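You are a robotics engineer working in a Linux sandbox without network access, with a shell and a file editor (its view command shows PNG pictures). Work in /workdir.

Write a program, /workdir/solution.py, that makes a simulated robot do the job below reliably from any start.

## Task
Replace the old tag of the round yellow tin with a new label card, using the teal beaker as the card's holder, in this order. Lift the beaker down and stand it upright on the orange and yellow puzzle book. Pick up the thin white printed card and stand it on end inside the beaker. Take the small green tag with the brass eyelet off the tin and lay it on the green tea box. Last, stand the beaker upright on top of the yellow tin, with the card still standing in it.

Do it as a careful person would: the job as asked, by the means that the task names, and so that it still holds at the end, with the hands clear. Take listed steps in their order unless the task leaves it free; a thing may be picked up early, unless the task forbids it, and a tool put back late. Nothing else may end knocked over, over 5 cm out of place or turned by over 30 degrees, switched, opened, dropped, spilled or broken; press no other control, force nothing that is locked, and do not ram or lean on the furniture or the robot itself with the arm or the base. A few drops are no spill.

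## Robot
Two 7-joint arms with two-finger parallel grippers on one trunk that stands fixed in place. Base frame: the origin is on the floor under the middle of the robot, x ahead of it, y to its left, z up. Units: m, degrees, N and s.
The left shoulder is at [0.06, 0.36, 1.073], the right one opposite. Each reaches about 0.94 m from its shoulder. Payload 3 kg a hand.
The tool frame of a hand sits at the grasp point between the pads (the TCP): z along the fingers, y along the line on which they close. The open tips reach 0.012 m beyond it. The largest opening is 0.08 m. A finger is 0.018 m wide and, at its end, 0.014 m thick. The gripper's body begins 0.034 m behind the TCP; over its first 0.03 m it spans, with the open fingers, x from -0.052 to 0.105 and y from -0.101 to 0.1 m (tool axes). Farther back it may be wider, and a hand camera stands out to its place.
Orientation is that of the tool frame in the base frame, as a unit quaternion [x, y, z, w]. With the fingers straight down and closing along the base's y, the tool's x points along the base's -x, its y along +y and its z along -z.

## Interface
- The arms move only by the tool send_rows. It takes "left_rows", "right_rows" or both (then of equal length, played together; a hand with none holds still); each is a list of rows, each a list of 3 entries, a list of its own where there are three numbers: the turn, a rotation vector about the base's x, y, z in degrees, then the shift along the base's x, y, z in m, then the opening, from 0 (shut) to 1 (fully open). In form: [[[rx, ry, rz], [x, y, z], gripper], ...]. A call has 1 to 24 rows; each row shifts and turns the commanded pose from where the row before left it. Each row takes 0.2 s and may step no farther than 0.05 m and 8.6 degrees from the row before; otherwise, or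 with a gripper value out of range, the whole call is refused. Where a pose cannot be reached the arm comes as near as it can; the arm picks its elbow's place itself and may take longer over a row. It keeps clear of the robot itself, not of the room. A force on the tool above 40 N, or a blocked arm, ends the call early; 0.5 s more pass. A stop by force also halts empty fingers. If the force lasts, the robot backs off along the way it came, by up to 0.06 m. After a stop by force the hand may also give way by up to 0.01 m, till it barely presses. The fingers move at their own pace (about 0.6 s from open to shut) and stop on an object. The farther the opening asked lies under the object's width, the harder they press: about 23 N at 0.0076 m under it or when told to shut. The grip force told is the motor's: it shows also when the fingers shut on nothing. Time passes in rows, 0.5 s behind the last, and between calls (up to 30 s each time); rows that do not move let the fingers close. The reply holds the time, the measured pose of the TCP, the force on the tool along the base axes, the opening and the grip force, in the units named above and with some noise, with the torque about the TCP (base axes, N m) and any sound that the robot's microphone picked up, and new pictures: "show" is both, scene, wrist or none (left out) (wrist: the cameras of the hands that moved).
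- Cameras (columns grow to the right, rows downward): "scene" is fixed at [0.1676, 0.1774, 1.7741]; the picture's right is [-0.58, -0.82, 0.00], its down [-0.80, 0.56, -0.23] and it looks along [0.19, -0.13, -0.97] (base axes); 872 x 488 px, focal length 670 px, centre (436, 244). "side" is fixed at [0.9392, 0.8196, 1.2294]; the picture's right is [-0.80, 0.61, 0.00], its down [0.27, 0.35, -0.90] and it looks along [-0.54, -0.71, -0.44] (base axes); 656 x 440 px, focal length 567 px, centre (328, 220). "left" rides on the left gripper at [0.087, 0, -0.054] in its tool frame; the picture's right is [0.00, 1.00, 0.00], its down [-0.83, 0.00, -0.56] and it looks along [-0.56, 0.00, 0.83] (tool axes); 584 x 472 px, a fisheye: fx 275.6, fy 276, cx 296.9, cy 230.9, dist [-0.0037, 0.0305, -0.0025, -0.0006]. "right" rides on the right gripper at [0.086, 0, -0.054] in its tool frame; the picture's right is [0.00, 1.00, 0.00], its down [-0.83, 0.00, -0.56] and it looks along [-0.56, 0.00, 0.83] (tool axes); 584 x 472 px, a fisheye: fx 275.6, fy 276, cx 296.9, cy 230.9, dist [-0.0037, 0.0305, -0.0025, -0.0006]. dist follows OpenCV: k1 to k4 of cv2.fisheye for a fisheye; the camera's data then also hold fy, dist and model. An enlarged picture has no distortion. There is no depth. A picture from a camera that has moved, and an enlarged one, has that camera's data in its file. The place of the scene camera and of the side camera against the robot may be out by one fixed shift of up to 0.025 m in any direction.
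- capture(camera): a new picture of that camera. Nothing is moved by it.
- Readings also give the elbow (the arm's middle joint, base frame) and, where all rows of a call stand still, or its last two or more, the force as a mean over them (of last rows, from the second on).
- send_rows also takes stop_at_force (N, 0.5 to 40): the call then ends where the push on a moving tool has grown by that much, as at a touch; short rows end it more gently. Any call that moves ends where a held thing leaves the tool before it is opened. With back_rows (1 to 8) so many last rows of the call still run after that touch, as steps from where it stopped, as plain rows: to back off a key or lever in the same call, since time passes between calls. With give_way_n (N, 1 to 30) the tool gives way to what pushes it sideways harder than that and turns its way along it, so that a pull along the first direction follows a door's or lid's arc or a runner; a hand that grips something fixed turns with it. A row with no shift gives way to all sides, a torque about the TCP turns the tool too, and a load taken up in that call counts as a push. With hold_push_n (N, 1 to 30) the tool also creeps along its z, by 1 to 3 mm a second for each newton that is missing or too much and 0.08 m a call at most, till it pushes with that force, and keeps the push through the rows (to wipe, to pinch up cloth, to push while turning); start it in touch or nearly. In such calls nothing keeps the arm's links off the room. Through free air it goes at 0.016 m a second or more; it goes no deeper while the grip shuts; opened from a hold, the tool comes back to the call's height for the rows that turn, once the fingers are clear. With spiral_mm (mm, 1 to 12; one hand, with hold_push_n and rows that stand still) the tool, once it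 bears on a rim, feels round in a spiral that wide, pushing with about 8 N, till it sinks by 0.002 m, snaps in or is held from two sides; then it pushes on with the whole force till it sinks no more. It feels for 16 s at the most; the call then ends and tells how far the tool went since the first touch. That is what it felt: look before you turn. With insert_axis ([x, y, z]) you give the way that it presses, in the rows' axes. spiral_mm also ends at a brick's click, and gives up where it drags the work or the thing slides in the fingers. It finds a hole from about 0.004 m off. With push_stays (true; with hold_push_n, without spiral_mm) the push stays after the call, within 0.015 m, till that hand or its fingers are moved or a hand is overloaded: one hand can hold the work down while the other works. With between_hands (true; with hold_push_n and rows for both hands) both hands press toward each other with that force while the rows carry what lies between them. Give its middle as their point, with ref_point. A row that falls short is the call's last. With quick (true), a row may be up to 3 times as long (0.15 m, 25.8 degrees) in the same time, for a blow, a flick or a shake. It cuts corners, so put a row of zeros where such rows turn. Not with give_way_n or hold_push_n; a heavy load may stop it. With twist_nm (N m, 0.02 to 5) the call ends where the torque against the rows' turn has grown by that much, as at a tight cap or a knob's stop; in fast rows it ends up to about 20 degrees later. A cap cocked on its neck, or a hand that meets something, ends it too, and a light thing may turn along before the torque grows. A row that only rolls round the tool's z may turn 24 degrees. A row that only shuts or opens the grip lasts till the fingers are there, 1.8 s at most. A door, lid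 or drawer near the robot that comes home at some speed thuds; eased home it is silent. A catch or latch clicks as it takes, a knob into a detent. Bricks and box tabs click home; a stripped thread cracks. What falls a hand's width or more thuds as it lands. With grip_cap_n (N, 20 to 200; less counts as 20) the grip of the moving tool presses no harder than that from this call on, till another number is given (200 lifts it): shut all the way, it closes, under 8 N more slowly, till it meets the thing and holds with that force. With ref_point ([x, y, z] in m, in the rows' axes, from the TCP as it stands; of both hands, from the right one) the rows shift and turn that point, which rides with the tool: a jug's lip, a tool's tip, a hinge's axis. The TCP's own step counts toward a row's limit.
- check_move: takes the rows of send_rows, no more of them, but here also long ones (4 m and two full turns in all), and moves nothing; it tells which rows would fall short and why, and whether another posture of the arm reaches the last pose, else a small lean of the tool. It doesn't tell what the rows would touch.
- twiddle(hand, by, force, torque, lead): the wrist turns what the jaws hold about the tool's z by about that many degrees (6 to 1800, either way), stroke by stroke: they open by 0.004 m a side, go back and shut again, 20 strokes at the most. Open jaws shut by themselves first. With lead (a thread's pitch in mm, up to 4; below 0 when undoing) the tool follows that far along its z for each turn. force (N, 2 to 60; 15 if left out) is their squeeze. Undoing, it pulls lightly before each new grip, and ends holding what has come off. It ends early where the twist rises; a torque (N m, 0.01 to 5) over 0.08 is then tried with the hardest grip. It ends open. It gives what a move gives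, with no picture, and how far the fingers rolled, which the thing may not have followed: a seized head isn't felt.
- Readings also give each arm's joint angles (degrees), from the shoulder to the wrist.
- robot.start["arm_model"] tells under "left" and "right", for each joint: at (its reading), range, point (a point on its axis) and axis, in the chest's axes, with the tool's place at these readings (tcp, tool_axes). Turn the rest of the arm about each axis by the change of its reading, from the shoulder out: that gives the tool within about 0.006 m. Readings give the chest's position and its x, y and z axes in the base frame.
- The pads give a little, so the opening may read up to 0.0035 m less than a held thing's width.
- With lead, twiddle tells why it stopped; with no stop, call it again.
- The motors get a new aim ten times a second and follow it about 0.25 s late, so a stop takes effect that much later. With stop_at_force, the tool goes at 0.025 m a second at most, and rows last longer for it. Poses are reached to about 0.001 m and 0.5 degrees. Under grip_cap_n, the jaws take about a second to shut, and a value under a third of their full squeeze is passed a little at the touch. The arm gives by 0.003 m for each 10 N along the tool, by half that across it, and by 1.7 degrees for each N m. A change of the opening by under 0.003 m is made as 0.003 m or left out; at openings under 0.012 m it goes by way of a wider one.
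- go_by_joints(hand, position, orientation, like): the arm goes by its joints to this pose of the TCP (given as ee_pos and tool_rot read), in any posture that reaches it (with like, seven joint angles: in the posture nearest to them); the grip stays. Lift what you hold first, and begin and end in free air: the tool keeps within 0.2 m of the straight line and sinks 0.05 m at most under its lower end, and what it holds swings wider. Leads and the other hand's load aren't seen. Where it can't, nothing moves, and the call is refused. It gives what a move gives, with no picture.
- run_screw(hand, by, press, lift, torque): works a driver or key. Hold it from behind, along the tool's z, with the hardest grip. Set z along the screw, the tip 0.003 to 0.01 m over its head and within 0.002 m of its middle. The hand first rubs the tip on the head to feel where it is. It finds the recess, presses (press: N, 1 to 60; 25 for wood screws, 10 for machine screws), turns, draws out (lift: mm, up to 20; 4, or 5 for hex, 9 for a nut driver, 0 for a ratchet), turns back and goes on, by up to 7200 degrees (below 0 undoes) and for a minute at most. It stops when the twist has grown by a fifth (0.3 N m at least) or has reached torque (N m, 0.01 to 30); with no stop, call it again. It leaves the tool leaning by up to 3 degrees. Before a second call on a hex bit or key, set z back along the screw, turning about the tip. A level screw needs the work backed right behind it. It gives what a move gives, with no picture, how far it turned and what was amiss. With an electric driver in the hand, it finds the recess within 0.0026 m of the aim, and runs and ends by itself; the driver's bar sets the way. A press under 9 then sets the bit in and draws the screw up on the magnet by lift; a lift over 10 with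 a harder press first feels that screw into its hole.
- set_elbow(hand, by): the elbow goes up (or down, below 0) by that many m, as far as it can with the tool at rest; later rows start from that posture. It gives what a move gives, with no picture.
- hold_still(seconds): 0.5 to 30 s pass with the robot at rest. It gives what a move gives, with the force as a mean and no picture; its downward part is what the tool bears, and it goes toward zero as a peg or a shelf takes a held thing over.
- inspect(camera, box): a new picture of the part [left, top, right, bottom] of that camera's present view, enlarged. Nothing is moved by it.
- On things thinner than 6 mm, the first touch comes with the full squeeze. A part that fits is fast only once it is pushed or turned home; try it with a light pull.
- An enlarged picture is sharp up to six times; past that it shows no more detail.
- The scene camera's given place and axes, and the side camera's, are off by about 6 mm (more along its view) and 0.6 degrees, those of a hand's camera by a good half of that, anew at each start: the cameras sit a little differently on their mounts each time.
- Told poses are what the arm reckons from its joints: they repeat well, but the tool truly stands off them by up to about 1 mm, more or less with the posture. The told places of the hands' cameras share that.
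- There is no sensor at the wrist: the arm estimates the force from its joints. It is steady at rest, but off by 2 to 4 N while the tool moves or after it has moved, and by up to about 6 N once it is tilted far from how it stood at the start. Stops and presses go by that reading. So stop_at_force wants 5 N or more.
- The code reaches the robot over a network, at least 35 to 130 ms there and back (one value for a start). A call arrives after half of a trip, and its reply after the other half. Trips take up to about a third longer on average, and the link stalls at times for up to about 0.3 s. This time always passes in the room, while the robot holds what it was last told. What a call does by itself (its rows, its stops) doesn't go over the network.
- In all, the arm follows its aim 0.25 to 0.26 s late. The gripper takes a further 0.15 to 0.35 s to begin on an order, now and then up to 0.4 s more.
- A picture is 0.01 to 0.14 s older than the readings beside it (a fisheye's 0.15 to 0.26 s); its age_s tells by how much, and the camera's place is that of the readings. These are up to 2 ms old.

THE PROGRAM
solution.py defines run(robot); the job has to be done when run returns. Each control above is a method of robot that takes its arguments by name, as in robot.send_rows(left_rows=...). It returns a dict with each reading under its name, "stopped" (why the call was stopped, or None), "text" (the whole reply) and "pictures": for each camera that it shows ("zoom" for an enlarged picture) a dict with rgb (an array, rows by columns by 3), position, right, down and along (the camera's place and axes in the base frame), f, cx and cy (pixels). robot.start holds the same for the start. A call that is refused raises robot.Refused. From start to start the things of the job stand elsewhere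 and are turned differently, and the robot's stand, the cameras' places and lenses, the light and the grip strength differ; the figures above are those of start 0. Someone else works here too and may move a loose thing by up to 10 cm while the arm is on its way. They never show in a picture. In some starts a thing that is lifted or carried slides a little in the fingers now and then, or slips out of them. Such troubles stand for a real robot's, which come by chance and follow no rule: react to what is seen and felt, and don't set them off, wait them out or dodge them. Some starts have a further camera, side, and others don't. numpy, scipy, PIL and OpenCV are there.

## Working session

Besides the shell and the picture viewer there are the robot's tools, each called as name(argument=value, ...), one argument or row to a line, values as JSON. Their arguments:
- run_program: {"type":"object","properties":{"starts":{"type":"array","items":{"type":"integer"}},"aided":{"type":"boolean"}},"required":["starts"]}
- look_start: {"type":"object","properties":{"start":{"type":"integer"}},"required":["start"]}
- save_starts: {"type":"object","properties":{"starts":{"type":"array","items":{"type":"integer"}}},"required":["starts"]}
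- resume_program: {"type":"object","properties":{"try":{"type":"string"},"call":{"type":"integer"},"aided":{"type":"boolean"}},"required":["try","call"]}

Start 0 reads:
time_s: 0.0
left_ee_pos: [0.4791, 0.5042, 1.0681]
left_tool_rot: [0.0, 1.0, 0.0, 0.0]
left_wrist_force: [0.0, 0.0, 0.0]
left_moment: [0.0, 0.0, 0.0]
left_opening: 0.08
left_grip_force: 0.1
left_joint angles: [-21.0, -17.7, 1.9, 138.2, 0.7, 59.5, -19.5]
left_elbow: [0.045, 0.351, 1.3991]
right_ee_pos: [0.5761, -0.0198, 1.0959]
right_tool_rot: [0.0, 1.0, 0.0, 0.0]
right_wrist_force: [0.0, 0.0, 0.0]
right_moment: [0.0, 0.0, 0.0]
right_opening: 0.08
right_grip_force: 0.0
right_joint angles: [28.8, 11.4, 5.0, 100.1, -1.1, 68.6, 34.1]
right_elbow: [0.1821, -0.2851, 1.367]
chest position: [0.0, 0.0001, 1.0731]
chest axes: [[1.0, -0.0002, 0.0], [0.0002, 1.0, 0.0], [0.0, 0.0, 1.0]]
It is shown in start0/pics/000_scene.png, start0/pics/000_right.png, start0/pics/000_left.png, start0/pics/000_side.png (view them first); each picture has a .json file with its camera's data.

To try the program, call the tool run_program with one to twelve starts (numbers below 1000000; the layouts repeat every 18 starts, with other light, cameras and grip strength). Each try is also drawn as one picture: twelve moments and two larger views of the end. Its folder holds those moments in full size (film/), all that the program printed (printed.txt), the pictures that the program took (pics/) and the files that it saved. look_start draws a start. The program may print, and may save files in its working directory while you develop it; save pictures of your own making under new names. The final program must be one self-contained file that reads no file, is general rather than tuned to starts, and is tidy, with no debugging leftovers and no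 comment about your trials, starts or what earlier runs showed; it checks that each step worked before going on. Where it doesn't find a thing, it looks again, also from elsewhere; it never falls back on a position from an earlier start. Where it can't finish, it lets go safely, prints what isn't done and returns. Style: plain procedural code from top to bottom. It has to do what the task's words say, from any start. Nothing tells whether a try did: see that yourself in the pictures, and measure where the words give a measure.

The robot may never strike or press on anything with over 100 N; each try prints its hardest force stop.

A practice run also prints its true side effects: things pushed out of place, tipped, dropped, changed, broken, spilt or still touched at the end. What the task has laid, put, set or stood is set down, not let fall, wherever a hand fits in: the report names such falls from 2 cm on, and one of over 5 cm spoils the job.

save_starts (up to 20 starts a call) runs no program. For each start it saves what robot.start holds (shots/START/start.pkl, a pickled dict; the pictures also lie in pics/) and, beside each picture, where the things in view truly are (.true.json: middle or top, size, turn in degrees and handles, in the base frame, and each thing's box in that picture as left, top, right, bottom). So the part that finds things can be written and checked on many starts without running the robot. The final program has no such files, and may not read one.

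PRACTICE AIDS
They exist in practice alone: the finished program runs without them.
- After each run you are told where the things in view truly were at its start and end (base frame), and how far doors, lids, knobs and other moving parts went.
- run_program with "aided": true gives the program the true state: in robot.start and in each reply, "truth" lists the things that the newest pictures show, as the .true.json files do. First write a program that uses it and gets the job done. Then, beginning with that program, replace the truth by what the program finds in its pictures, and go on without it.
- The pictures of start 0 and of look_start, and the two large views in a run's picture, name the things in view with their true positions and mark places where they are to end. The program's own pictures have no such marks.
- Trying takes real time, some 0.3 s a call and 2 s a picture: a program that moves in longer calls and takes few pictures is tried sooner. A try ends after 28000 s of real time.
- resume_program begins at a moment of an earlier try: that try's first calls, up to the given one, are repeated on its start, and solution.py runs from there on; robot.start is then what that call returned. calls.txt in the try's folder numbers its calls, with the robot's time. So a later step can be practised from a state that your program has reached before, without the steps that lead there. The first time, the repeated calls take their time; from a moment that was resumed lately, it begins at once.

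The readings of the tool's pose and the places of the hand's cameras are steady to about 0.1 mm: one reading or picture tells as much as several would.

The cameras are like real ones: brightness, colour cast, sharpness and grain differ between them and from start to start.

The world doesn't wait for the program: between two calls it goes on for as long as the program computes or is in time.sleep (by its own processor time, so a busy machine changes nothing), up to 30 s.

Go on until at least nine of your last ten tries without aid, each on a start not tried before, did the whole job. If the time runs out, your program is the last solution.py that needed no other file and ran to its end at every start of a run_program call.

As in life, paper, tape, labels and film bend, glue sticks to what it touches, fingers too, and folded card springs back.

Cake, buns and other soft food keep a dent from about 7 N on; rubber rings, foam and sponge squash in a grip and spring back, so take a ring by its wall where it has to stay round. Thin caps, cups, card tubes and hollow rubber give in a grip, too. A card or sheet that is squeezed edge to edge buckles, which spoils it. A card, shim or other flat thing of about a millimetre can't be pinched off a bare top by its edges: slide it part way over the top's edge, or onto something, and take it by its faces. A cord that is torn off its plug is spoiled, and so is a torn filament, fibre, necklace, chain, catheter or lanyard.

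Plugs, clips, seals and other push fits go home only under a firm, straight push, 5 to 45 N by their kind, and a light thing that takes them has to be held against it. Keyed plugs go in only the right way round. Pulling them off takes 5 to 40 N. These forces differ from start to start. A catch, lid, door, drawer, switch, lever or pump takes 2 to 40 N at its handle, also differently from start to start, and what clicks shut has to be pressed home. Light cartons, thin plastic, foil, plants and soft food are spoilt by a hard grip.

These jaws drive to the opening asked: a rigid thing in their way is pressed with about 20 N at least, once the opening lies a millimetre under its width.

```bash
cd /workdir; ls -laR . | head -50; for f in start0/pics/*.json; do echo $f; cat $f; echo; done; nproc; free -g; python3 -c "import numpy, scipy, cv2, PIL; print(numpy.__version__, scipy.__version__, cv2.__version__, PIL.__version__)"; python3 --version
```

```text
.:
total 16
drwxr-xr-x  4 agent agent 4096 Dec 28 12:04 .
drwxr-xr-x 22 root  root  4096 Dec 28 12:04 ..
drwxr-xr-x  2 agent agent 4096 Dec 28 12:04 pics
drwxr-xr-x  3 agent agent 4096 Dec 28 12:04 start0

./pics:
total 8
drwxr-xr-x 2 agent agent 4096 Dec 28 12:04 .
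drwxr-xr-x 4 agent agent 4096 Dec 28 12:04 ..

./start0:
total 12
drwxr-xr-x 3 agent agent 4096 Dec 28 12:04 .
drwxr-xr-x 4 agent agent 4096 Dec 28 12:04 ..
drwxr-xr-x 2 agent agent 4096 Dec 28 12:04 pics

./start0/pics:
total 1800
drwxr-xr-x 2 agent agent   4096 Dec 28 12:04 .
drwxr-xr-x 3 agent agent   4096 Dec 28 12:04 ..
-rw-r--r-- 1 agent agent    271 Jan  1  1970 000_left.json
-rw-r--r-- 1 agent agent 342977 Jan  1  1970 000_left.png
-rw-r--r-- 1 agent agent    271 Jan  1  1970 000_right.json
-rw-r--r-- 1 agent agent 415020 Jan  1  1970 000_right.png
-rw-r--r-- 1 agent agent    198 Jan  1  1970 000_scene.json
-rw-r--r-- 1 agent agent 568003 Jan  1  1970 000_scene.png
-rw-r--r-- 1 agent agent    198 Jan  1  1970 000_side.json
-rw-r--r-- 1 agent agent 485282 Jan  1  1970 000_side.png
start0/pics/000_left.json
{"position": [0.3928, 0.504, 1.1218], "right": [0.001, 1.0, 0.0013], "down": [0.8265, -0.0016, 0.5628], "along": [0.5628, 0.0005, -0.8265], "f": 275.6, "cx": 296.9, "cy": 230.9, "fy": 276.0, "dist": [-0.0037, 0.0305, -0.0025, -0.0006], "model": "fisheye", "age_s": 0.183}
start0/pics/000_right.json
{"position": [0.4902, -0.02, 1.1486], "right": [0.0007, 1.0, 0.001], "down": [0.8269, -0.0012, 0.5625], "along": [0.5625, 0.0004, -0.8269], "f": 275.6, "cx": 296.9, "cy": 230.9, "fy": 276.0, "dist": [-0.0037, 0.0305, -0.0025, -0.0006], "model": "fisheye", "age_s": 0.191}
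start0/pics/000_scene.json
{"position": [0.1676, 0.1774, 1.7741], "right": [-0.5757, -0.8176, 0.0], "down": [-0.7964, 0.5608, -0.2264], "along": [0.1852, -0.1304, -0.974], "f": 670.4, "cx": 436.0, "cy": 244.0, "age_s": 0.047}
start0/pics/000_side.json
{"position": [0.9392, 0.8196, 1.2294], "right": [-0.7953, 0.6063, 0.0], "down": [0.2693, 0.3532, -0.8959], "along": [-0.5432, -0.7125, -0.4442], "f": 567.2, "cx": 328.0, "cy": 220.0, "age_s": 0.095}
2
               total        used        free      shared  buff/cache   available
Mem:               3           0           3           0           0           3
Swap:              0           0           0
2.3.5 1.16.1 4.12.0 12.3.0
Python 3.13.15
```

View /workdir/start0/pics/000_scene.png

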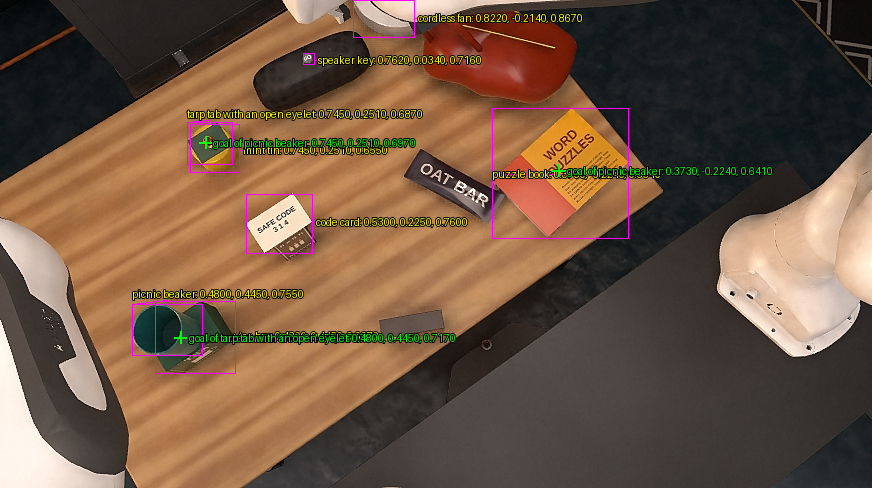

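View /workdir/start0/pics/000_right.png

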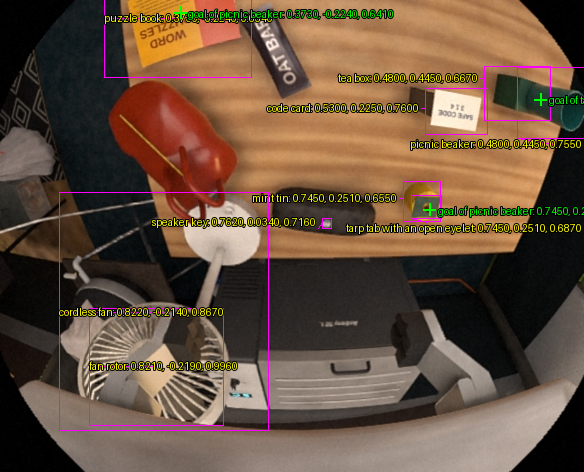

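View /workdir/start0/pics/000_left.png

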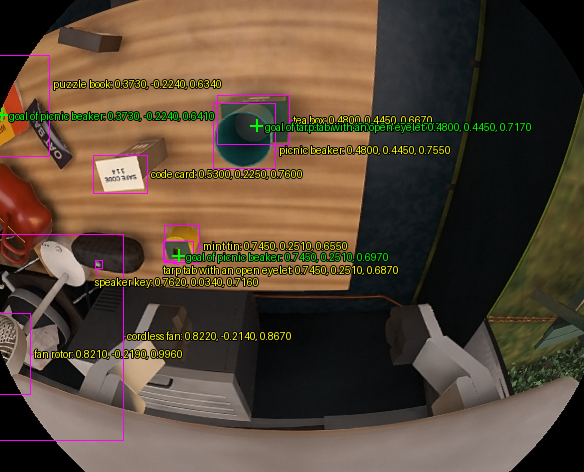

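View /workdir/start0/pics/000_side.png

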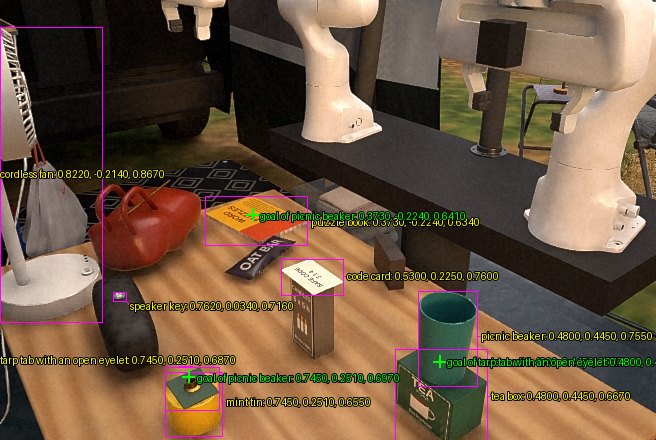

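save_starts(
  starts=[0,1,2,3,4,5,6,7,8,9,10,11,12,13,14,15,16,17],
)

```text
shots/0: start.pkl, pics/000_scene.true.json, pics/000_right.true.json, pics/000_left.true.json, pics/000_side.true.json
shots/1: start.pkl, pics/000_scene.true.json, pics/000_right.true.json, pics/000_left.true.json, pics/000_side.true.json
shots/2: start.pkl, pics/000_scene.true.json, pics/000_right.true.json, pics/000_left.true.json, pics/000_side.true.json
shots/3: start.pkl, pics/000_scene.true.json, pics/000_right.true.json, pics/000_left.true.json, pics/000_side.true.json
shots/4: start.pkl, pics/000_scene.true.json, pics/000_right.true.json, pics/000_left.true.json, pics/000_side.true.json
shots/5: start.pkl, pics/000_scene.true.json, pics/000_right.true.json, pics/000_left.true.json, pics/000_side.true.json
shots/6: start.pkl, pics/000_scene.true.json, pics/000_right.true.json, pics/000_left.true.json, pics/000_side.true.json
shots/7: start.pkl, pics/000_scene.true.json, pics/000_right.true.json, pics/000_left.true.json, pics/000_side.true.json
shots/8: start.pkl, pics/000_scene.true.json, pics/000_right.true.json, pics/000_left.true.json, pics/000_side.true.json
shots/9: start.pkl, pics/000_scene.true.json, pics/000_right.true.json, pics/000_left.true.json, pics/000_side.true.json
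shots/10: start.pkl, pics/000_scene.true.json, pics/000_right.true.json, pics/000_left.true.json, pics/000_side.true.json
shots/11: start.pkl, pics/000_scene.true.json, pics/000_right.true.json, pics/000_left.true.json, pics/000_side.true.json
shots/12: start.pkl, pics/000_scene.true.json, pics/000_right.true.json, pics/000_left.true.json, pics/000_side.true.json
shots/13: start.pkl, pics/000_scene.true.json, pics/000_right.true.json, pics/000_left.true.json, pics/000_side.true.json
shots/14: start.pkl, pics/000_scene.true.json, pics/000_right.true.json, pics/000_left.true.json, pics/000_side.true.json
shots/15: start.pkl, pics/000_scene.true.json, pics/000_right.true.json, pics/000_left.true.json, pics/000_side.true.json
shots/16: start.pkl, pics/000_scene.true.json, pics/000_right.true.json, pics/000_left.true.json, pics/000_side.true.json
shots/17: start.pkl, pics/000_scene.true.json, pics/000_right.true.json, pics/000_left.true.json, pics/000_side.true.json
```

```bash
cd /workdir; ls shots/0 shots/0/pics; cat shots/0/pics/000_scene.true.json; echo; python3 -c "
import pickle
s=pickle.load(open('shots/0/start.pkl','rb'))
for k,v in s.items():
    if k=='pictures':
        for c,p in v.items(): print(c,{a:(b if a!='rgb' else b.shape) for a,b in p.items()})
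    else: print(k,repr(v))
"
```

```text
shots/0:
pics
start.pkl

shots/0/pics:
000_left.json
000_left.png
000_left.true.json
000_right.json
000_right.png
000_right.true.json
000_scene.json
000_scene.png
000_scene.true.json
000_side.json
000_side.png
000_side.true.json
{"time_s": 0.0, "things": [{"name": "picnic beaker", "centre": [0.48, 0.445, 0.755], "size": [0.07, 0.068, 0.1], "yaw": -90.0, "tilt": 0, "foot_top_z": [0.705, 0.805], "box": [132, 304, 202, 355]}, {"name": "puzzle book", "centre": [0.373, -0.224, 0.634], "size": [0.2, 0.14, 0.008], "yaw": -82.0, "tilt": 0, "foot_top_z": [0.63, 0.638], "box": [492, 108, 628, 238]}, {"name": "code card", "centre": [0.53, 0.225, 0.76], "size": [0.085, 0.055, 0.001], "yaw": -90.0, "tilt": 0, "foot_top_z": [0.76, 0.761], "box": [246, 194, 312, 253]}, {"name": "tarp tab with an open eyelet", "centre": [0.745, 0.251, 0.687], "size": [0.06, 0.05, 0.014], "yaw": -90.0, "tilt": 0, "foot_top_z": [0.68, 0.694], "box": [187, 122, 232, 164]}, {"name": "tea box", "centre": [0.48, 0.445, 0.667], "size": [0.1, 0.065, 0.075], "yaw": -90.0, "tilt": 0, "foot_top_z": [0.63, 0.705], "box": [155, 301, 235, 373]}, {"name": "mint tin", "centre": [0.745, 0.251, 0.655], "size": [0.07, 0.07, 0.05], "yaw": -90.0, "tilt": 0, "foot_top_z": [0.63, 0.68], "box": [190, 124, 239, 172]}, {"name": "fan rotor", "centre": [0.821, -0.219, 0.996], "moves": "turns", "axis": [0.99, -0.14, 0.0], "pivot": [0.821, -0.219, 0.996], "now": 0.0, "shut_open": [0.0, 360.0]}, {"name": "cordless fan", "centre": [0.822, -0.214, 0.867], "size": [0.225, 0.176, 0.473], "yaw": -98.0, "tilt": 0, "foot_top_z": [0.63, 1.103], "box": [353, 0, 414, 37]}, {"name": "speaker key", "centre": [0.762, 0.034, 0.716], "handles": [[0.762, 0.034, 0.72]], "moves": "slides", "axis": [0.0, 0.0, -1.0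], "now": -0.0, "shut_open": [0.0, 0.003], "box": [303, 53, 314, 64]}]}
stopped None
text 'time_s: 0.0\nleft_ee_pos: [0.4791, 0.5042, 1.0681]\nleft_tool_rot: [0.0, 1.0, 0.0, 0.0]\nleft_wrist_force: [0.0, 0.0, 0.0]\nleft_moment: [0.0, 0.0, 0.0]\nleft_opening: 0.08\nleft_grip_force: 0.1\nleft_joint angles: [-21.0, -17.7, 1.9, 138.2, 0.7, 59.5, -19.5]\nleft_elbow: [0.045, 0.351, 1.3991]\nright_ee_pos: [0.5761, -0.0198, 1.0959]\nright_tool_rot: [0.0, 1.0, 0.0, 0.0]\nright_wrist_force: [0.0, 0.0, 0.0]\nright_moment: [0.0, 0.0, 0.0]\nright_opening: 0.08\nright_grip_force: 0.0\nright_joint angles: [28.8, 11.4, 5.0, 100.1, -1.1, 68.6, 34.1]\nright_elbow: [0.1821, -0.2851, 1.367]\nchest position: [0.0, 0.0001, 1.0731]\nchest axes: [[1.0, -0.0002, 0.0], [0.0002, 1.0, 0.0], [0.0, 0.0, 1.0]]'
time_s 0.0
left_ee_pos [0.4791, 0.5042, 1.0681]
left_tool_rot [0.0, 1.0, 0.0, 0.0]
left_wrist_force [0.0, 0.0, 0.0]
left_moment [0.0, 0.0, 0.0]
left_opening 0.08
left_grip_force 0.1
left_joint angles [-21.0, -17.7, 1.9, 138.2, 0.7, 59.5, -19.5]
left_elbow [0.045, 0.351, 1.3991]
right_ee_pos [0.5761, -0.0198, 1.0959]
right_tool_rot [0.0, 1.0, 0.0, 0.0]
right_wrist_force [0.0, 0.0, 0.0]
right_moment [0.0, 0.0, 0.0]
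right_opening 0.08
right_grip_force 0.0
right_joint angles [28.8, 11.4, 5.0, 100.1, -1.1, 68.6, 34.1]
right_elbow [0.1821, -0.2851, 1.367]
chest position [0.0, 0.0001, 1.0731]
chest axes [[1.0, -0.0002, 0.0], [0.0002, 1.0, 0.0], [0.0, 0.0, 1.0]]
scene {'position': array([0.1676, 0.1774, 1.7741]), 'right': array([-0.5757, -0.8176,  0.    ]), 'down': array([-0.7964,  0.5608, -0.2264]), 'along': array([ 0.1852, -0.1304, -0.974 ]), 'f': 670.4, 'cx': 436.0, 'cy': 244.0, 'age_s': 0.047, 'rgb': (488, 872, 3)}
right {'position': array([ 0.4902, -0.02  ,  1.1486]), 'right': array([7.e-04, 1.e+00, 1.e-03]), 'down': array([ 0.8269, -0.0012,  0.5625]), 'along': array([ 5.625e-01,  4.000e-04, -8.269e-01]), 'f': 275.6, 'cx': 296.9, 'cy': 230.9, 'fy': 276.0, 'dist': array([-0.0037,  0.0305, -0.0025, -0.0006]), 'model': 'fisheye', 'age_s': 0.191, 'rgb': (472, 584, 3)}
left {'position': array([0.3928, 0.504 , 1.1218]), 'right': array([0.001 , 1.    , 0.0013]), 'down': array([ 0.8265, -0.0016,  0.5628]), 'along': array([ 5.628e-01,  5.000e-04, -8.265e-01]), 'f': 275.6, 'cx': 296.9, 'cy': 230.9, 'fy': 276.0, 'dist': array([-0.0037,  0.0305, -0.0025, -0.0006]), 'model': 'fisheye', 'age_s': 0.183, 'rgb': (472, 584, 3)}
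side {'position': array([0.9392, 0.8196, 1.2294]), 'right': array([-0.7953,  0.6063,  0.    ]), 'down': array([ 0.2693,  0.3532, -0.8959]), 'along': array([-0.5432, -0.7125, -0.4442]), 'f': 567.2, 'cx': 328.0, 'cy': 220.0, 'age_s': 0.095, 'rgb': (440, 656, 3)}
arm_model {'left': {'at': [-20.96, -17.7, 1.85, 138.23, 0.65, 59.48, -19.54], 'range': [[-164.0, 164.0], [-99.0, 99.0], [-164.0, 164.0], [6.0, 174.0], [-164.0, 164.0], [-33.0, 179.0], [-209.0, 119.0]], 'point': [[0.06, 0.36, 0.0], [0.06, 0.36, 0.0], [-0.0297, 0.3256, 0.301], [0.0446, 0.3512, 0.3261], [0.3961, 0.4749, 0.202], [0.3961, 0.4749, 0.202], [0.479, 0.5043, 0.095]], 'axis': [[0.0, 0.0, -1.0], [-0.3578, 0.9338, 0.0], [0.2838, 0.1087, -0.9527], [-0.3288, 0.9443, 0.0098], [-0.8117, -0.2879, 0.5082], [-0.3343, 0.9425, 0.0], [0.0003, 0.0001, 1.0]], 'slides': [False, False, False, False, False, False, False], 'tcp': [0.479, 0.5043, -0.005], 'tool_axes': [[-1.0, 0.0002, 0.0003], [0.0002, 1.0, -0.0001], [-0.0003, -0.0001, -1.0]]}, 'right': {'at': [28.79, 11.38, 5.01, 100.11, -1.05, 68.6, 34.08], 'range': [[-164.0, 164.0], [-99.0, 99.0], [-164.0, 164.0], [6.0, 174.0], [-164.0, 164.0], [-33.0, 179.0], [-209.0, 119.0]], 'point': [[0.06, -0.36, 0.0], [0.06, -0.36, 0.0], [0.1147, -0.33, 0.3098], [0.1818, -0.2849, 0.2936], [0.5036, -0.0689, 0.2299], [0.5036, -0.0689, 0.2299], [0.5764, -0.0196, 0.1228]], 'axis': [[0.0, 0.0, 1.0], [-0.4816, 0.8764, 0.0], [0.173, 0.095, 0.9803], [-0.5548, 0.8318, 0.0172], [0.7708, 0.5217, -0.3657], [-0.5604, 0.8282, 0.0001], [-0.0008, -0.0004, -1.0]], 'slides': [False, False, False, False, False, False, False], 'tcp': [0.5764, -0.0197, 0.0228], 'tool_axes': [[-1.0, -0.0001, 0.0008], [-0.0001, 1.0, -0.0004], [-0.0008, -0.0004, -1.0]]}}
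```

```bash
cd /workdir; cat > lst.py <<'E'
import json,sys,pickle,glob
for s in map(int,sys.argv[1:]):
    th={}
    for f in glob.glob(f'shots/{s}/pics/*.true.json'):
        for t in json.load(open(f))['things']: th[t['name']]=t
    st=pickle.load(open(f'shots/{s}/start.pkl','rb'))
    print('==',s,'L',st['left_ee_pos'],st['left_tool_rot'],'R',st['right_ee_pos'],st['right_tool_rot'],'chest',st['chest position'],'scene',st['pictures']['scene']['position'], list(st['pictures']))
    for n in sorted(th):
        t=th[n]
        print('  ',n,t['centre'],t.get('size'),t.get('yaw'),t.get('tilt'),t.get('foot_top_z'))
E
python3 lst.py $(seq 0 17)
cat > mont.py <<'E'
import sys,cv2,numpy as np
out=sys.argv[1]; cols=int(sys.argv[2]); sc=float(sys.argv[3]); fs=sys.argv[4:]
ims=[cv2.imread(f) for f in fs]
h=max(i.shape[0] for i in ims); w=max(i.shape[1] for i in ims)
rows=(len(ims)+cols-1)//cols
M=np.zeros((rows*h,cols*w,3),np.uint8)
for k,i in enumerate(ims):
    i=i.copy(); cv2.putText(i,fs[k][-32:],(5,18),0,0.55,(0,255,255),2)
    M[k//cols*h:k//cols*h+i.shape[0],k%cols*w:k%cols*w+i.shape[1]]=i
cv2.imwrite(out,cv2.resize(M,None,fx=sc,fy=sc,interpolation=cv2.INTER_AREA))
E
mkdir -p v; python3 mont.py v/m1.png 2 1 shots/{0,1,2,3,4,5}/pics/000_scene.png;python3 mont.py v/m2.png 2 1 shots/{6,7,8,9,10,11}/pics/000_scene.png;python3 mont.py v/m3.png 2 1 shots/{12,13,14,15,16,17}/pics/000_scene.png
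```

```text
== 0 L [0.4791, 0.5042, 1.0681] [0.0, 1.0, 0.0, 0.0] R [0.5761, -0.0198, 1.0959] [0.0, 1.0, 0.0, 0.0] chest [0.0, 0.0001, 1.0731] scene [0.1676 0.1774 1.7741] ['scene', 'right', 'left', 'side']
   code card [0.53, 0.225, 0.76] [0.085, 0.055, 0.001] -90.0 0 [0.76, 0.761]
   cordless fan [0.822, -0.214, 0.867] [0.225, 0.176, 0.473] -98.0 0 [0.63, 1.103]
   fan rotor [0.821, -0.219, 0.996] None None None None
   mint tin [0.745, 0.251, 0.655] [0.07, 0.07, 0.05] -90.0 0 [0.63, 0.68]
   picnic beaker [0.48, 0.445, 0.755] [0.07, 0.068, 0.1] -90.0 0 [0.705, 0.805]
   puzzle book [0.373, -0.224, 0.634] [0.2, 0.14, 0.008] -82.0 0 [0.63, 0.638]
   speaker key [0.762, 0.034, 0.716] None None None None
   tarp tab with an open eyelet [0.745, 0.251, 0.687] [0.06, 0.05, 0.014] -90.0 0 [0.68, 0.694]
   tea box [0.48, 0.445, 0.667] [0.1, 0.065, 0.075] -90.0 0 [0.63, 0.705]
== 1 L [0.453, 0.3853, 1.0727] [0.0, 1.0, 0.001, -0.001] R [0.6381, -0.0109, 1.0177] [0.0, 1.0, 0.0, 0.0] chest [-0.0, 0.0, 1.0732] scene [0.5628 0.1522 1.775 ] ['scene', 'right', 'left', 'side']
   candles box [0.53, 0.125, 0.695] [0.06, 0.04, 0.13] -90.0 0 [0.63, 0.76]
   code card [0.53, 0.125, 0.76] [0.085, 0.055, 0.001] -90.0 0 [0.76, 0.761]
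   cordless fan [0.822, -0.313, 0.867] [0.225, 0.176, 0.473] -98.0 0 [0.63, 1.103]
   fan rotor [0.821, -0.319, 0.996] None None None None
   fan speed key [0.764, -0.26, 0.667] None None None None
   low bamboo table [0.58, 0.045, 0.316] [1.0, 0.68, 0.627] -90.0 0 [0.003, 0.63]
   mint tin [0.745, 0.151, 0.655] [0.07, 0.07, 0.05] -90.0 0 [0.63, 0.68]
   picnic beaker [0.48, 0.345, 0.755] [0.07, 0.068, 0.1] -90.0 0 [0.705, 0.805]
   portable speaker [0.762, -0.065, 0.672] [0.206, 0.074, 0.085] -98.0 0 [0.63, 0.715]
   puzzle book [0.373, -0.324, 0.634] [0.2, 0.14, 0.008] -82.0 0 [0.63, 0.638]
   snack packet [0.456, -0.155, 0.64] [0.06, 0.17, 0.02] -65.0 0 [0.63, 0.65]
   speaker key [0.762, -0.065, 0.716] None None None None
   tarp tab with an open eyelet [0.745, 0.151, 0.687] [0.06, 0.05, 0.014] -90.0 0 [0.68, 0.694]
   tea box [0.48, 0.345, 0.667] [0.1, 0.065, 0.075] -90.0 0 [0.63, 0.705]
== 2 L [0.5266, 0.3959, 1.0255] [0.0, 1.0, 0.0, 0.0] R [0.5652, -0.1179, 1.0876] [0.001, 1.0, -0.001, 0.0] chest [-0.0, -0.0002, 1.0729] scene [0.1798 0.0845 1.7494] ['scene', 'right', 'left', 'side']
   candles box [0.53, 0.125, 0.695] [0.06, 0.04, 0.13] -90.0 0 [0.63, 0.76]
   code card [0.53, 0.125, 0.76] [0.085, 0.055, 0.001] -90.0 0 [0.76, 0.761]
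   cordless fan [0.822, -0.314, 0.867] [0.225, 0.176, 0.473] -98.0 0 [0.63, 1.103]
   fan rotor [0.821, -0.319, 0.996] None None None None
   mint tin [0.745, 0.151, 0.655] [0.07, 0.07, 0.05] -90.0 0 [0.63, 0.68]
   picnic beaker [0.48, 0.345, 0.755] [0.07, 0.068, 0.1] -90.0 0 [0.705, 0.805]
   puzzle book [0.373, -0.324, 0.634] [0.2, 0.14, 0.008] -82.0 0 [0.63, 0.638]
   speaker key [0.762, -0.066, 0.716] None None None None
   tarp tab with an open eyelet [0.745, 0.151, 0.687] [0.06, 0.05, 0.014] -90.0 0 [0.68, 0.694]
   tea box [0.48, 0.345, 0.667] [0.1, 0.065, 0.075] -90.0 0 [0.63, 0.705]
== 3 L [0.4853, 0.4068, 1.1182] [0.0, 1.0, 0.0, -0.001] R [0.4802, -0.0698, 1.0425] [0.0, 1.0, 0.0, 0.0] chest [-0.0001, 0.0002, 1.0729] scene [0.89   0.1818 2.0589] ['scene', 'right', 'left', 'side']
   candles box [0.53, 0.125, 0.695] [0.06, 0.04, 0.13] -90.0 0 [0.63, 0.76]
   card box [0.294, 0.043, 0.662] [0.1, 0.03, 0.065] -115.0 0 [0.63, 0.695]
   code card [0.53, 0.125, 0.76] [0.085, 0.055, 0.001] -90.0 0 [0.76, 0.761]
   cordless fan [0.822, -0.313, 0.867] [0.225, 0.176, 0.473] -98.0 0 [0.63, 1.103]
   fan rotor [0.821, -0.319, 0.996] None None None None
   mint tin [0.745, 0.151, 0.655] [0.07, 0.07, 0.05] -90.0 0 [0.63, 0.68]
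   picnic beaker [0.48, 0.345, 0.755] [0.07, 0.068, 0.1] -90.0 0 [0.705, 0.805]
   puzzle book [0.373, -0.324, 0.634] [0.2, 0.14, 0.008] -82.0 0 [0.63, 0.638]
   snack packet [0.456, -0.155, 0.64] [0.06, 0.17, 0.02] -65.0 0 [0.63, 0.65]
   speaker key [0.762, -0.065, 0.716] None None None None
   tarp tab with an open eyelet [0.745, 0.151, 0.687] [0.06, 0.05, 0.014] -90.0 0 [0.68, 0.694]
   tea box [0.48, 0.345, 0.667] [0.1, 0.065, 0.075] -90.0 0 [0.63, 0.705]
== 4 L [0.4559, 0.321, 1.0282] [0.0, 1.0, 0.0, 0.001] R [0.5128, -0.0311, 1.1131] [-0.001, 1.0, -0.001, 0.0] chest [-0.0, -0.0, 1.0729] scene [ 0.693  -0.0308  2.1248] ['scene', 'right', 'left', 'side']
   candles box [0.53, 0.125, 0.695] [0.06, 0.04, 0.13] -90.0 0 [0.63, 0.76]
   code card [0.53, 0.125, 0.76] [0.085, 0.055, 0.001] -90.0 0 [0.76, 0.761]
   fan rotor [0.821, -0.319, 0.996] None None None None
   mint tin [0.745, 0.151, 0.655] [0.07, 0.07, 0.05] -90.0 0 [0.63, 0.68]
   picnic beaker [0.48, 0.345, 0.755] [0.07, 0.068, 0.1] -90.0 0 [0.705, 0.805]
   puzzle book [0.373, -0.324, 0.634] [0.2, 0.14, 0.008] -82.0 0 [0.63, 0.638]
   tarp tab with an open eyelet [0.745, 0.151, 0.687] [0.06, 0.05, 0.014] -90.0 0 [0.68, 0.694]
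   tea box [0.48, 0.345, 0.667] [0.1, 0.065, 0.075] -90.0 0 [0.63, 0.705]
== 5 L [0.4455, 0.3665, 1.0844] [0.001, 1.0, 0.0, 0.0] R [0.4078, -0.0444, 1.0584] [-0.001, 1.0, 0.0, 0.0] chest [0.0, 0.0001, 1.0728] scene [0.4808 0.1386 1.7997] ['scene', 'right', 'left', 'side']
   card box [0.344, 0.093, 0.662] [0.1, 0.03, 0.065] -115.0 0 [0.63, 0.695]
   code card [0.58, 0.175, 0.76] [0.085, 0.055, 0.001] -90.0 0 [0.76, 0.761]
   mint tin [0.795, 0.201, 0.655] [0.07, 0.07, 0.05] -90.0 0 [0.63, 0.68]
   picnic beaker [0.53, 0.395, 0.755] [0.07, 0.068, 0.1] -90.0 0 [0.705, 0.805]
   puzzle book [0.423, -0.274, 0.634] [0.2, 0.14, 0.008] -82.0 0 [0.63, 0.638]
   snack packet [0.506, -0.105, 0.64] [0.06, 0.17, 0.02] -65.0 0 [0.63, 0.65]
   tarp tab with an open eyelet [0.795, 0.201, 0.687] [0.06, 0.05, 0.014] -90.0 0 [0.68, 0.694]
   tea box [0.53, 0.395, 0.667] [0.1, 0.065, 0.075] -90.0 0 [0.63, 0.705]
== 6 L [0.476, 0.4021, 1.0461] [-0.001, 1.0, 0.002, 0.0] R [0.6153, 0.0202, 1.0671] [0.0, 1.0, -0.001, 0.0] chest [-0.0002, -0.0001, 1.0732] scene [0.5713 0.073  1.8026] ['scene', 'right', 'left', 'side']
   candles box [0.53, 0.175, 0.695] [0.06, 0.04, 0.13] -90.0 0 [0.63, 0.76]
   code card [0.53, 0.175, 0.76] [0.085, 0.055, 0.001] -90.0 0 [0.76, 0.761]
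   cordless fan [0.822, -0.263, 0.867] [0.225, 0.176, 0.473] -98.0 0 [0.63, 1.103]
   fan rotor [0.821, -0.269, 0.996] None None None None
   mint tin [0.745, 0.201, 0.655] [0.07, 0.07, 0.05] -90.0 0 [0.63, 0.68]
   picnic beaker [0.48, 0.395, 0.755] [0.07, 0.068, 0.1] -90.0 0 [0.705, 0.805]
   portable speaker [0.762, -0.015, 0.672] [0.206, 0.074, 0.085] -98.0 0 [0.63, 0.715]
   puzzle book [0.373, -0.274, 0.634] [0.2, 0.14, 0.008] -82.0 0 [0.63, 0.638]
   speaker key [0.762, -0.015, 0.716] None None None None
   tarp tab with an open eyelet [0.745, 0.201, 0.687] [0.06, 0.05, 0.014] -90.0 0 [0.68, 0.694]
   tea box [0.48, 0.395, 0.667] [0.1, 0.065, 0.075] -90.0 0 [0.63, 0.705]
== 7 L [0.5162, 0.3539, 1.0914] [0.0, 1.0, 0.0, 0.001] R [0.6737, -0.1669, 1.0943] [0.001, 1.0, 0.0, 0.001] chest [0.0002, -0.0002, 1.073] scene [0.0888 0.1495 2.0676] ['scene', 'right', 'left', 'side']
   code card [0.53, 0.075, 0.76] [0.085, 0.055, 0.001] -90.0 0 [0.76, 0.761]
   cordless fan [0.822, -0.364, 0.867] [0.225, 0.176, 0.473] -98.0 0 [0.63, 1.103]
   fan rotor [0.821, -0.369, 0.996] None None None None
   mint tin [0.745, 0.101, 0.655] [0.07, 0.07, 0.05] -90.0 0 [0.63, 0.68]
   picnic beaker [0.48, 0.295, 0.755] [0.07, 0.068, 0.1] -90.0 0 [0.705, 0.805]
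   portable speaker [0.762, -0.116, 0.672] [0.206, 0.074, 0.085] -98.0 0 [0.63, 0.715]
   puzzle book [0.373, -0.374, 0.634] [0.2, 0.14, 0.008] -82.0 0 [0.63, 0.638]
   speaker key [0.762, -0.116, 0.716] None None None None
   tarp tab with an open eyelet [0.745, 0.101, 0.687] [0.06, 0.05, 0.014] -90.0 0 [0.68, 0.694]
   tea box [0.48, 0.295, 0.667] [0.1, 0.065, 0.075] -90.0 0 [0.63, 0.705]
== 8 L [0.5026, 0.3549, 1.0662] [0.0, 1.0, 0.001, -0.001] R [0.5972, -0.1695, 1.0565] [0.001, 1.0, 0.0, 0.0] chest [0.0001, -0.0002, 1.0729] scene [ 0.4237 -0.2187  2.1292] ['scene', 'right', 'left', 'side']
   candles box [0.58, 0.075, 0.695] [0.06, 0.04, 0.13] -90.0 0 [0.63, 0.76]
   code card [0.58, 0.075, 0.76] [0.085, 0.055, 0.001] -90.0 0 [0.76, 0.761]
   cordless fan [0.872, -0.363, 0.867] [0.225, 0.176, 0.473] -98.0 0 [0.63, 1.103]
   fan rotor [0.871, -0.369, 0.996] None None None None
   leather handbag [0.662, -0.392, 0.717] [0.265, 0.147, 0.174] -140.0 0 [0.63, 0.804]
   mint tin [0.795, 0.101, 0.655] [0.07, 0.07, 0.05] -90.0 0 [0.63, 0.68]
   picnic beaker [0.53, 0.295, 0.755] [0.07, 0.068, 0.1] -90.0 0 [0.705, 0.805]
   portable speaker [0.812, -0.115, 0.672] [0.206, 0.074, 0.085] -98.0 0 [0.63, 0.715]
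   puzzle book [0.423, -0.374, 0.634] [0.2, 0.14, 0.008] -82.0 0 [0.63, 0.638]
   snack packet [0.506, -0.205, 0.64] [0.06, 0.17, 0.02] -65.0 0 [0.63, 0.65]
   speaker key [0.812, -0.115, 0.716] None None None None
   tarp tab with an open eyelet [0.795, 0.101, 0.687] [0.06, 0.05, 0.014] -90.0 0 [0.68, 0.694]
   tea box [0.53, 0.295, 0.667] [0.1, 0.065, 0.075] -90.0 0 [0.63, 0.705]
== 9 L [0.4166, 0.3646, 1.0381] [-0.001, 1.0, 0.0, 0.0] R [0.6499, -0.0276, 1.0541] [0.0, 1.0, 0.0, 0.0] chest [-0.0001, 0.0001, 1.0729] scene [0.4615 0.2325 1.7828] ['scene', 'right', 'left', 'side']
   candles box [0.58, 0.175, 0.695] [0.06, 0.04, 0.13] -90.0 0 [0.63, 0.76]
   code card [0.58, 0.175, 0.76] [0.085, 0.055, 0.001] -90.0 0 [0.76, 0.761]
   cordless fan [0.872, -0.263, 0.867] [0.225, 0.176, 0.473] -98.0 0 [0.63, 1.103]
   fan rotor [0.871, -0.269, 0.996] None None None None
   mint tin [0.795, 0.201, 0.655] [0.07, 0.07, 0.05] -90.0 0 [0.63, 0.68]
   picnic beaker [0.53, 0.395, 0.755] [0.07, 0.068, 0.1] -90.0 0 [0.705, 0.805]
   portable speaker [0.812, -0.015, 0.672] [0.206, 0.074, 0.085] -98.0 0 [0.63, 0.715]
   puzzle book [0.423, -0.274, 0.634] [0.2, 0.14, 0.008] -82.0 0 [0.63, 0.638]
   snack packet [0.506, -0.105, 0.64] [0.06, 0.17, 0.02] -65.0 0 [0.63, 0.65]
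   speaker key [0.812, -0.015, 0.716] None None None None
   tarp tab with an open eyelet [0.795, 0.201, 0.687] [0.06, 0.05, 0.014] -90.0 0 [0.68, 0.694]
   tea box [0.53, 0.395, 0.667] [0.1, 0.065, 0.075] -90.0 0 [0.63, 0.705]
== 10 L [0.4521, 0.3784, 1.0304] [0.0, 1.0, 0.0, 0.0] R [0.4074, -0.0466, 1.0472] [0.0, 1.0, 0.001, 0.0] chest [-0.0, 0.0, 1.0729] scene [ 0.5739 -0.0546  1.7891] ['scene', 'right', 'left', 'side']
   candles box [0.53, 0.125, 0.695] [0.06, 0.04, 0.13] -90.0 0 [0.63, 0.76]
   card box [0.294, 0.043, 0.662] [0.1, 0.03, 0.065] -115.0 0 [0.63, 0.695]
   code card [0.53, 0.125, 0.76] [0.085, 0.055, 0.001] -90.0 0 [0.76, 0.761]
   mint tin [0.745, 0.151, 0.655] [0.07, 0.07, 0.05] -90.0 0 [0.63, 0.68]
   picnic beaker [0.48, 0.345, 0.755] [0.07, 0.068, 0.1] -90.0 0 [0.705, 0.805]
   puzzle book [0.373, -0.324, 0.634] [0.2, 0.14, 0.008] -82.0 0 [0.63, 0.638]
   snack packet [0.456, -0.155, 0.64] [0.06, 0.17, 0.02] -65.0 0 [0.63, 0.65]
   tarp tab with an open eyelet [0.745, 0.151, 0.687] [0.06, 0.05, 0.014] -90.0 0 [0.68, 0.694]
   tea box [0.48, 0.345, 0.667] [0.1, 0.065, 0.075] -90.0 0 [0.63, 0.705]
== 11 L [0.445, 0.298, 1.0197] [0.0, 1.0, 0.0, 0.0] R [0.4088, -0.0347, 1.1053] [0.0, 1.0, -0.001, 0.0] chest [0.0001, -0.0, 1.0728] scene [0.7314 0.0511 1.752 ] ['scene', 'right', 'left', 'side']
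   candles box [0.53, 0.125, 0.695] [0.06, 0.04, 0.13] -90.0 0 [0.63, 0.76]
   code card [0.53, 0.125, 0.76] [0.085, 0.055, 0.001] -90.0 0 [0.76, 0.761]
   mint tin [0.745, 0.151, 0.655] [0.07, 0.07, 0.05] -90.0 0 [0.63, 0.68]
   picnic beaker [0.48, 0.345, 0.755] [0.07, 0.068, 0.1] -90.0 0 [0.705, 0.805]
   puzzle book [0.373, -0.324, 0.634] [0.2, 0.14, 0.008] -82.0 0 [0.63, 0.638]
   tarp tab with an open eyelet [0.745, 0.151, 0.687] [0.06, 0.05, 0.014] -90.0 0 [0.68, 0.694]
   tea box [0.48, 0.345, 0.667] [0.1, 0.065, 0.075] -90.0 0 [0.63, 0.705]
== 12 L [0.5249, 0.4218, 1.1107] [0.0, 1.0, 0.0, 0.0] R [0.406, -0.0595, 1.1139] [0.0, 1.0, 0.0, 0.0] chest [0.0001, 0.0001, 1.073] scene [0.2121 0.0268 2.1338] ['scene', 'right', 'left', 'side']
   code card [0.53, 0.125, 0.76] [0.085, 0.055, 0.001] -90.0 0 [0.76, 0.761]
   mint tin [0.745, 0.151, 0.655] [0.07, 0.07, 0.05] -90.0 0 [0.63, 0.68]
   picnic beaker [0.48, 0.345, 0.755] [0.07, 0.068, 0.1] -90.0 0 [0.705, 0.805]
   puzzle book [0.373, -0.324, 0.634] [0.2, 0.14, 0.008] -82.0 0 [0.63, 0.638]
   tarp tab with an open eyelet [0.745, 0.151, 0.687] [0.06, 0.05, 0.014] -90.0 0 [0.68, 0.694]
   tea box [0.48, 0.345, 0.667] [0.1, 0.065, 0.075] -90.0 0 [0.63, 0.705]
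== 13 L [0.441, 0.4191, 1.0885] [-0.001, 1.0, 0.0, 0.0] R [0.407, -0.0485, 1.0736] [0.0, 1.0, 0.0, 0.0] chest [-0.0, 0.0, 1.0732] scene [ 0.3918 -0.1027  2.1516] ['scene', 'right', 'left', 'side']
   card box [0.294, 0.093, 0.662] [0.1, 0.03, 0.065] -115.0 0 [0.63, 0.695]
   code card [0.53, 0.175, 0.76] [0.085, 0.055, 0.001] -90.0 0 [0.76, 0.761]
   mint tin [0.745, 0.201, 0.655] [0.07, 0.07, 0.05] -90.0 0 [0.63, 0.68]
   picnic beaker [0.48, 0.395, 0.755] [0.07, 0.068, 0.1] -90.0 0 [0.705, 0.805]
   puzzle book [0.373, -0.274, 0.634] [0.2, 0.14, 0.008] -82.0 0 [0.63, 0.638]
   snack packet [0.456, -0.105, 0.64] [0.06, 0.17, 0.02] -65.0 0 [0.63, 0.65]
   tarp tab with an open eyelet [0.745, 0.201, 0.687] [0.06, 0.05, 0.014] -90.0 0 [0.68, 0.694]
   tea box [0.48, 0.395, 0.667] [0.1, 0.065, 0.075] -90.0 0 [0.63, 0.705]
== 14 L [0.475, 0.4594, 1.0838] [0.0, 1.0, 0.0, 0.0] R [0.5706, -0.032, 1.0396] [0.0, 1.0, 0.0, 0.0] chest [-0.0001, 0.0, 1.0732] scene [0.461  0.1706 1.8087] ['scene', 'right', 'left', 'side']
   candles box [0.53, 0.125, 0.695] [0.06, 0.04, 0.13] -90.0 0 [0.63, 0.76]
   code card [0.53, 0.125, 0.76] [0.085, 0.055, 0.001] -90.0 0 [0.76, 0.761]
   cordless fan [0.822, -0.314, 0.867] [0.225, 0.176, 0.473] -98.0 0 [0.63, 1.103]
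   fan rotor [0.821, -0.319, 0.996] None None None None
   mint tin [0.745, 0.151, 0.655] [0.07, 0.07, 0.05] -90.0 0 [0.63, 0.68]
   picnic beaker [0.48, 0.345, 0.755] [0.07, 0.068, 0.1] -90.0 0 [0.705, 0.805]
   portable speaker [0.762, -0.066, 0.672] [0.206, 0.074, 0.085] -98.0 0 [0.63, 0.715]
   puzzle book [0.373, -0.324, 0.634] [0.2, 0.14, 0.008] -82.0 0 [0.63, 0.638]
   snack packet [0.456, -0.155, 0.64] [0.06, 0.17, 0.02] -65.0 0 [0.63, 0.65]
   speaker key [0.762, -0.066, 0.716] None None None None
   tarp tab with an open eyelet [0.745, 0.151, 0.687] [0.06, 0.05, 0.014] -90.0 0 [0.68, 0.694]
   tea box [0.48, 0.345, 0.667] [0.1, 0.065, 0.075] -90.0 0 [0.63, 0.705]
== 15 L [0.4321, 0.3826, 1.0504] [0.0, 1.0, -0.001, 0.001] R [0.4079, -0.0485, 1.0501] [0.0, 1.0, 0.0, 0.0] chest [-0.0, 0.0001, 1.0731] scene [0.4832 0.1134 1.7876] ['scene', 'right', 'left', 'side']
   candles box [0.53, 0.125, 0.695] [0.06, 0.04, 0.13] -90.0 0 [0.63, 0.76]
   card box [0.294, 0.043, 0.662] [0.1, 0.03, 0.065] -115.0 0 [0.63, 0.695]
   code card [0.53, 0.125, 0.76] [0.085, 0.055, 0.001] -90.0 0 [0.76, 0.761]
   mint tin [0.745, 0.151, 0.655] [0.07, 0.07, 0.05] -90.0 0 [0.63, 0.68]
   picnic beaker [0.48, 0.345, 0.755] [0.07, 0.068, 0.1] -90.0 0 [0.705, 0.805]
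   puzzle book [0.373, -0.324, 0.634] [0.2, 0.14, 0.008] -82.0 0 [0.63, 0.638]
   snack packet [0.456, -0.155, 0.64] [0.06, 0.17, 0.02] -65.0 0 [0.63, 0.65]
   tarp tab with an open eyelet [0.745, 0.151, 0.687] [0.06, 0.05, 0.014] -90.0 0 [0.68, 0.694]
   tea box [0.48, 0.345, 0.667] [0.1, 0.065, 0.075] -90.0 0 [0.63, 0.705]
== 16 L [0.4019, 0.3265, 1.1236] [0.0, 1.0, 0.0, -0.001] R [0.5111, -0.0933, 1.0838] [0.0, 1.0, 0.0, 0.0] chest [0.0, -0.0001, 1.073] scene [0.2983 0.0063 1.7603] ['scene', 'right', 'left', 'side']
   candles box [0.58, 0.075, 0.695] [0.06, 0.04, 0.13] -90.0 0 [0.63, 0.76]
   code card [0.58, 0.075, 0.76] [0.085, 0.055, 0.001] -90.0 0 [0.76, 0.761]
   mint tin [0.795, 0.101, 0.655] [0.07, 0.07, 0.05] -90.0 0 [0.63, 0.68]
   picnic beaker [0.53, 0.295, 0.755] [0.07, 0.068, 0.1] -90.0 0 [0.705, 0.805]
   puzzle book [0.423, -0.374, 0.634] [0.2, 0.14, 0.008] -82.0 0 [0.63, 0.638]
   tarp tab with an open eyelet [0.795, 0.101, 0.687] [0.06, 0.05, 0.014] -90.0 0 [0.68, 0.694]
   tea box [0.53, 0.295, 0.667] [0.1, 0.065, 0.075] -90.0 0 [0.63, 0.705]
== 17 L [0.4853, 0.4122, 1.0302] [0.0, 1.0, 0.0, 0.0] R [0.4779, -0.0831, 1.0191] [0.0, 1.0, 0.0, 0.0] chest [0.0002, 0.0001, 1.0729] scene [0.6697 0.0071 1.7786] ['scene', 'right', 'left', 'side']
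   candles box [0.53, 0.125, 0.695] [0.06, 0.04, 0.13] -90.0 0 [0.63, 0.76]
   card box [0.294, 0.043, 0.662] [0.1, 0.03, 0.065] -115.0 0 [0.63, 0.695]
   code card [0.53, 0.125, 0.76] [0.085, 0.055, 0.001] -90.0 0 [0.76, 0.761]
   cordless fan [0.822, -0.314, 0.867] [0.225, 0.176, 0.473] -98.0 0 [0.63, 1.103]
   fan rotor [0.821, -0.319, 0.996] None None None None
   leather handbag [0.612, -0.343, 0.717] [0.265, 0.147, 0.174] -140.0 0 [0.63, 0.804]
   mint tin [0.745, 0.151, 0.655] [0.07, 0.07, 0.05] -90.0 0 [0.63, 0.68]
   picnic beaker [0.48, 0.345, 0.755] [0.07, 0.068, 0.1] -90.0 0 [0.705, 0.805]
   portable speaker [0.762, -0.066, 0.672] [0.206, 0.074, 0.085] -98.0 0 [0.63, 0.715]
   puzzle book [0.373, -0.324, 0.634] [0.2, 0.14, 0.008] -82.0 0 [0.63, 0.638]
   snack packet [0.456, -0.155, 0.64] [0.06, 0.17, 0.02] -65.0 0 [0.63, 0.65]
   speaker key [0.762, -0.066, 0.716] None None None None
   tarp tab with an open eyelet [0.745, 0.151, 0.687] [0.06, 0.05, 0.014] -90.0 0 [0.68, 0.694]
   tea box [0.48, 0.345, 0.667] [0.1, 0.065, 0.075] -90.0 0 [0.63, 0.705]
```

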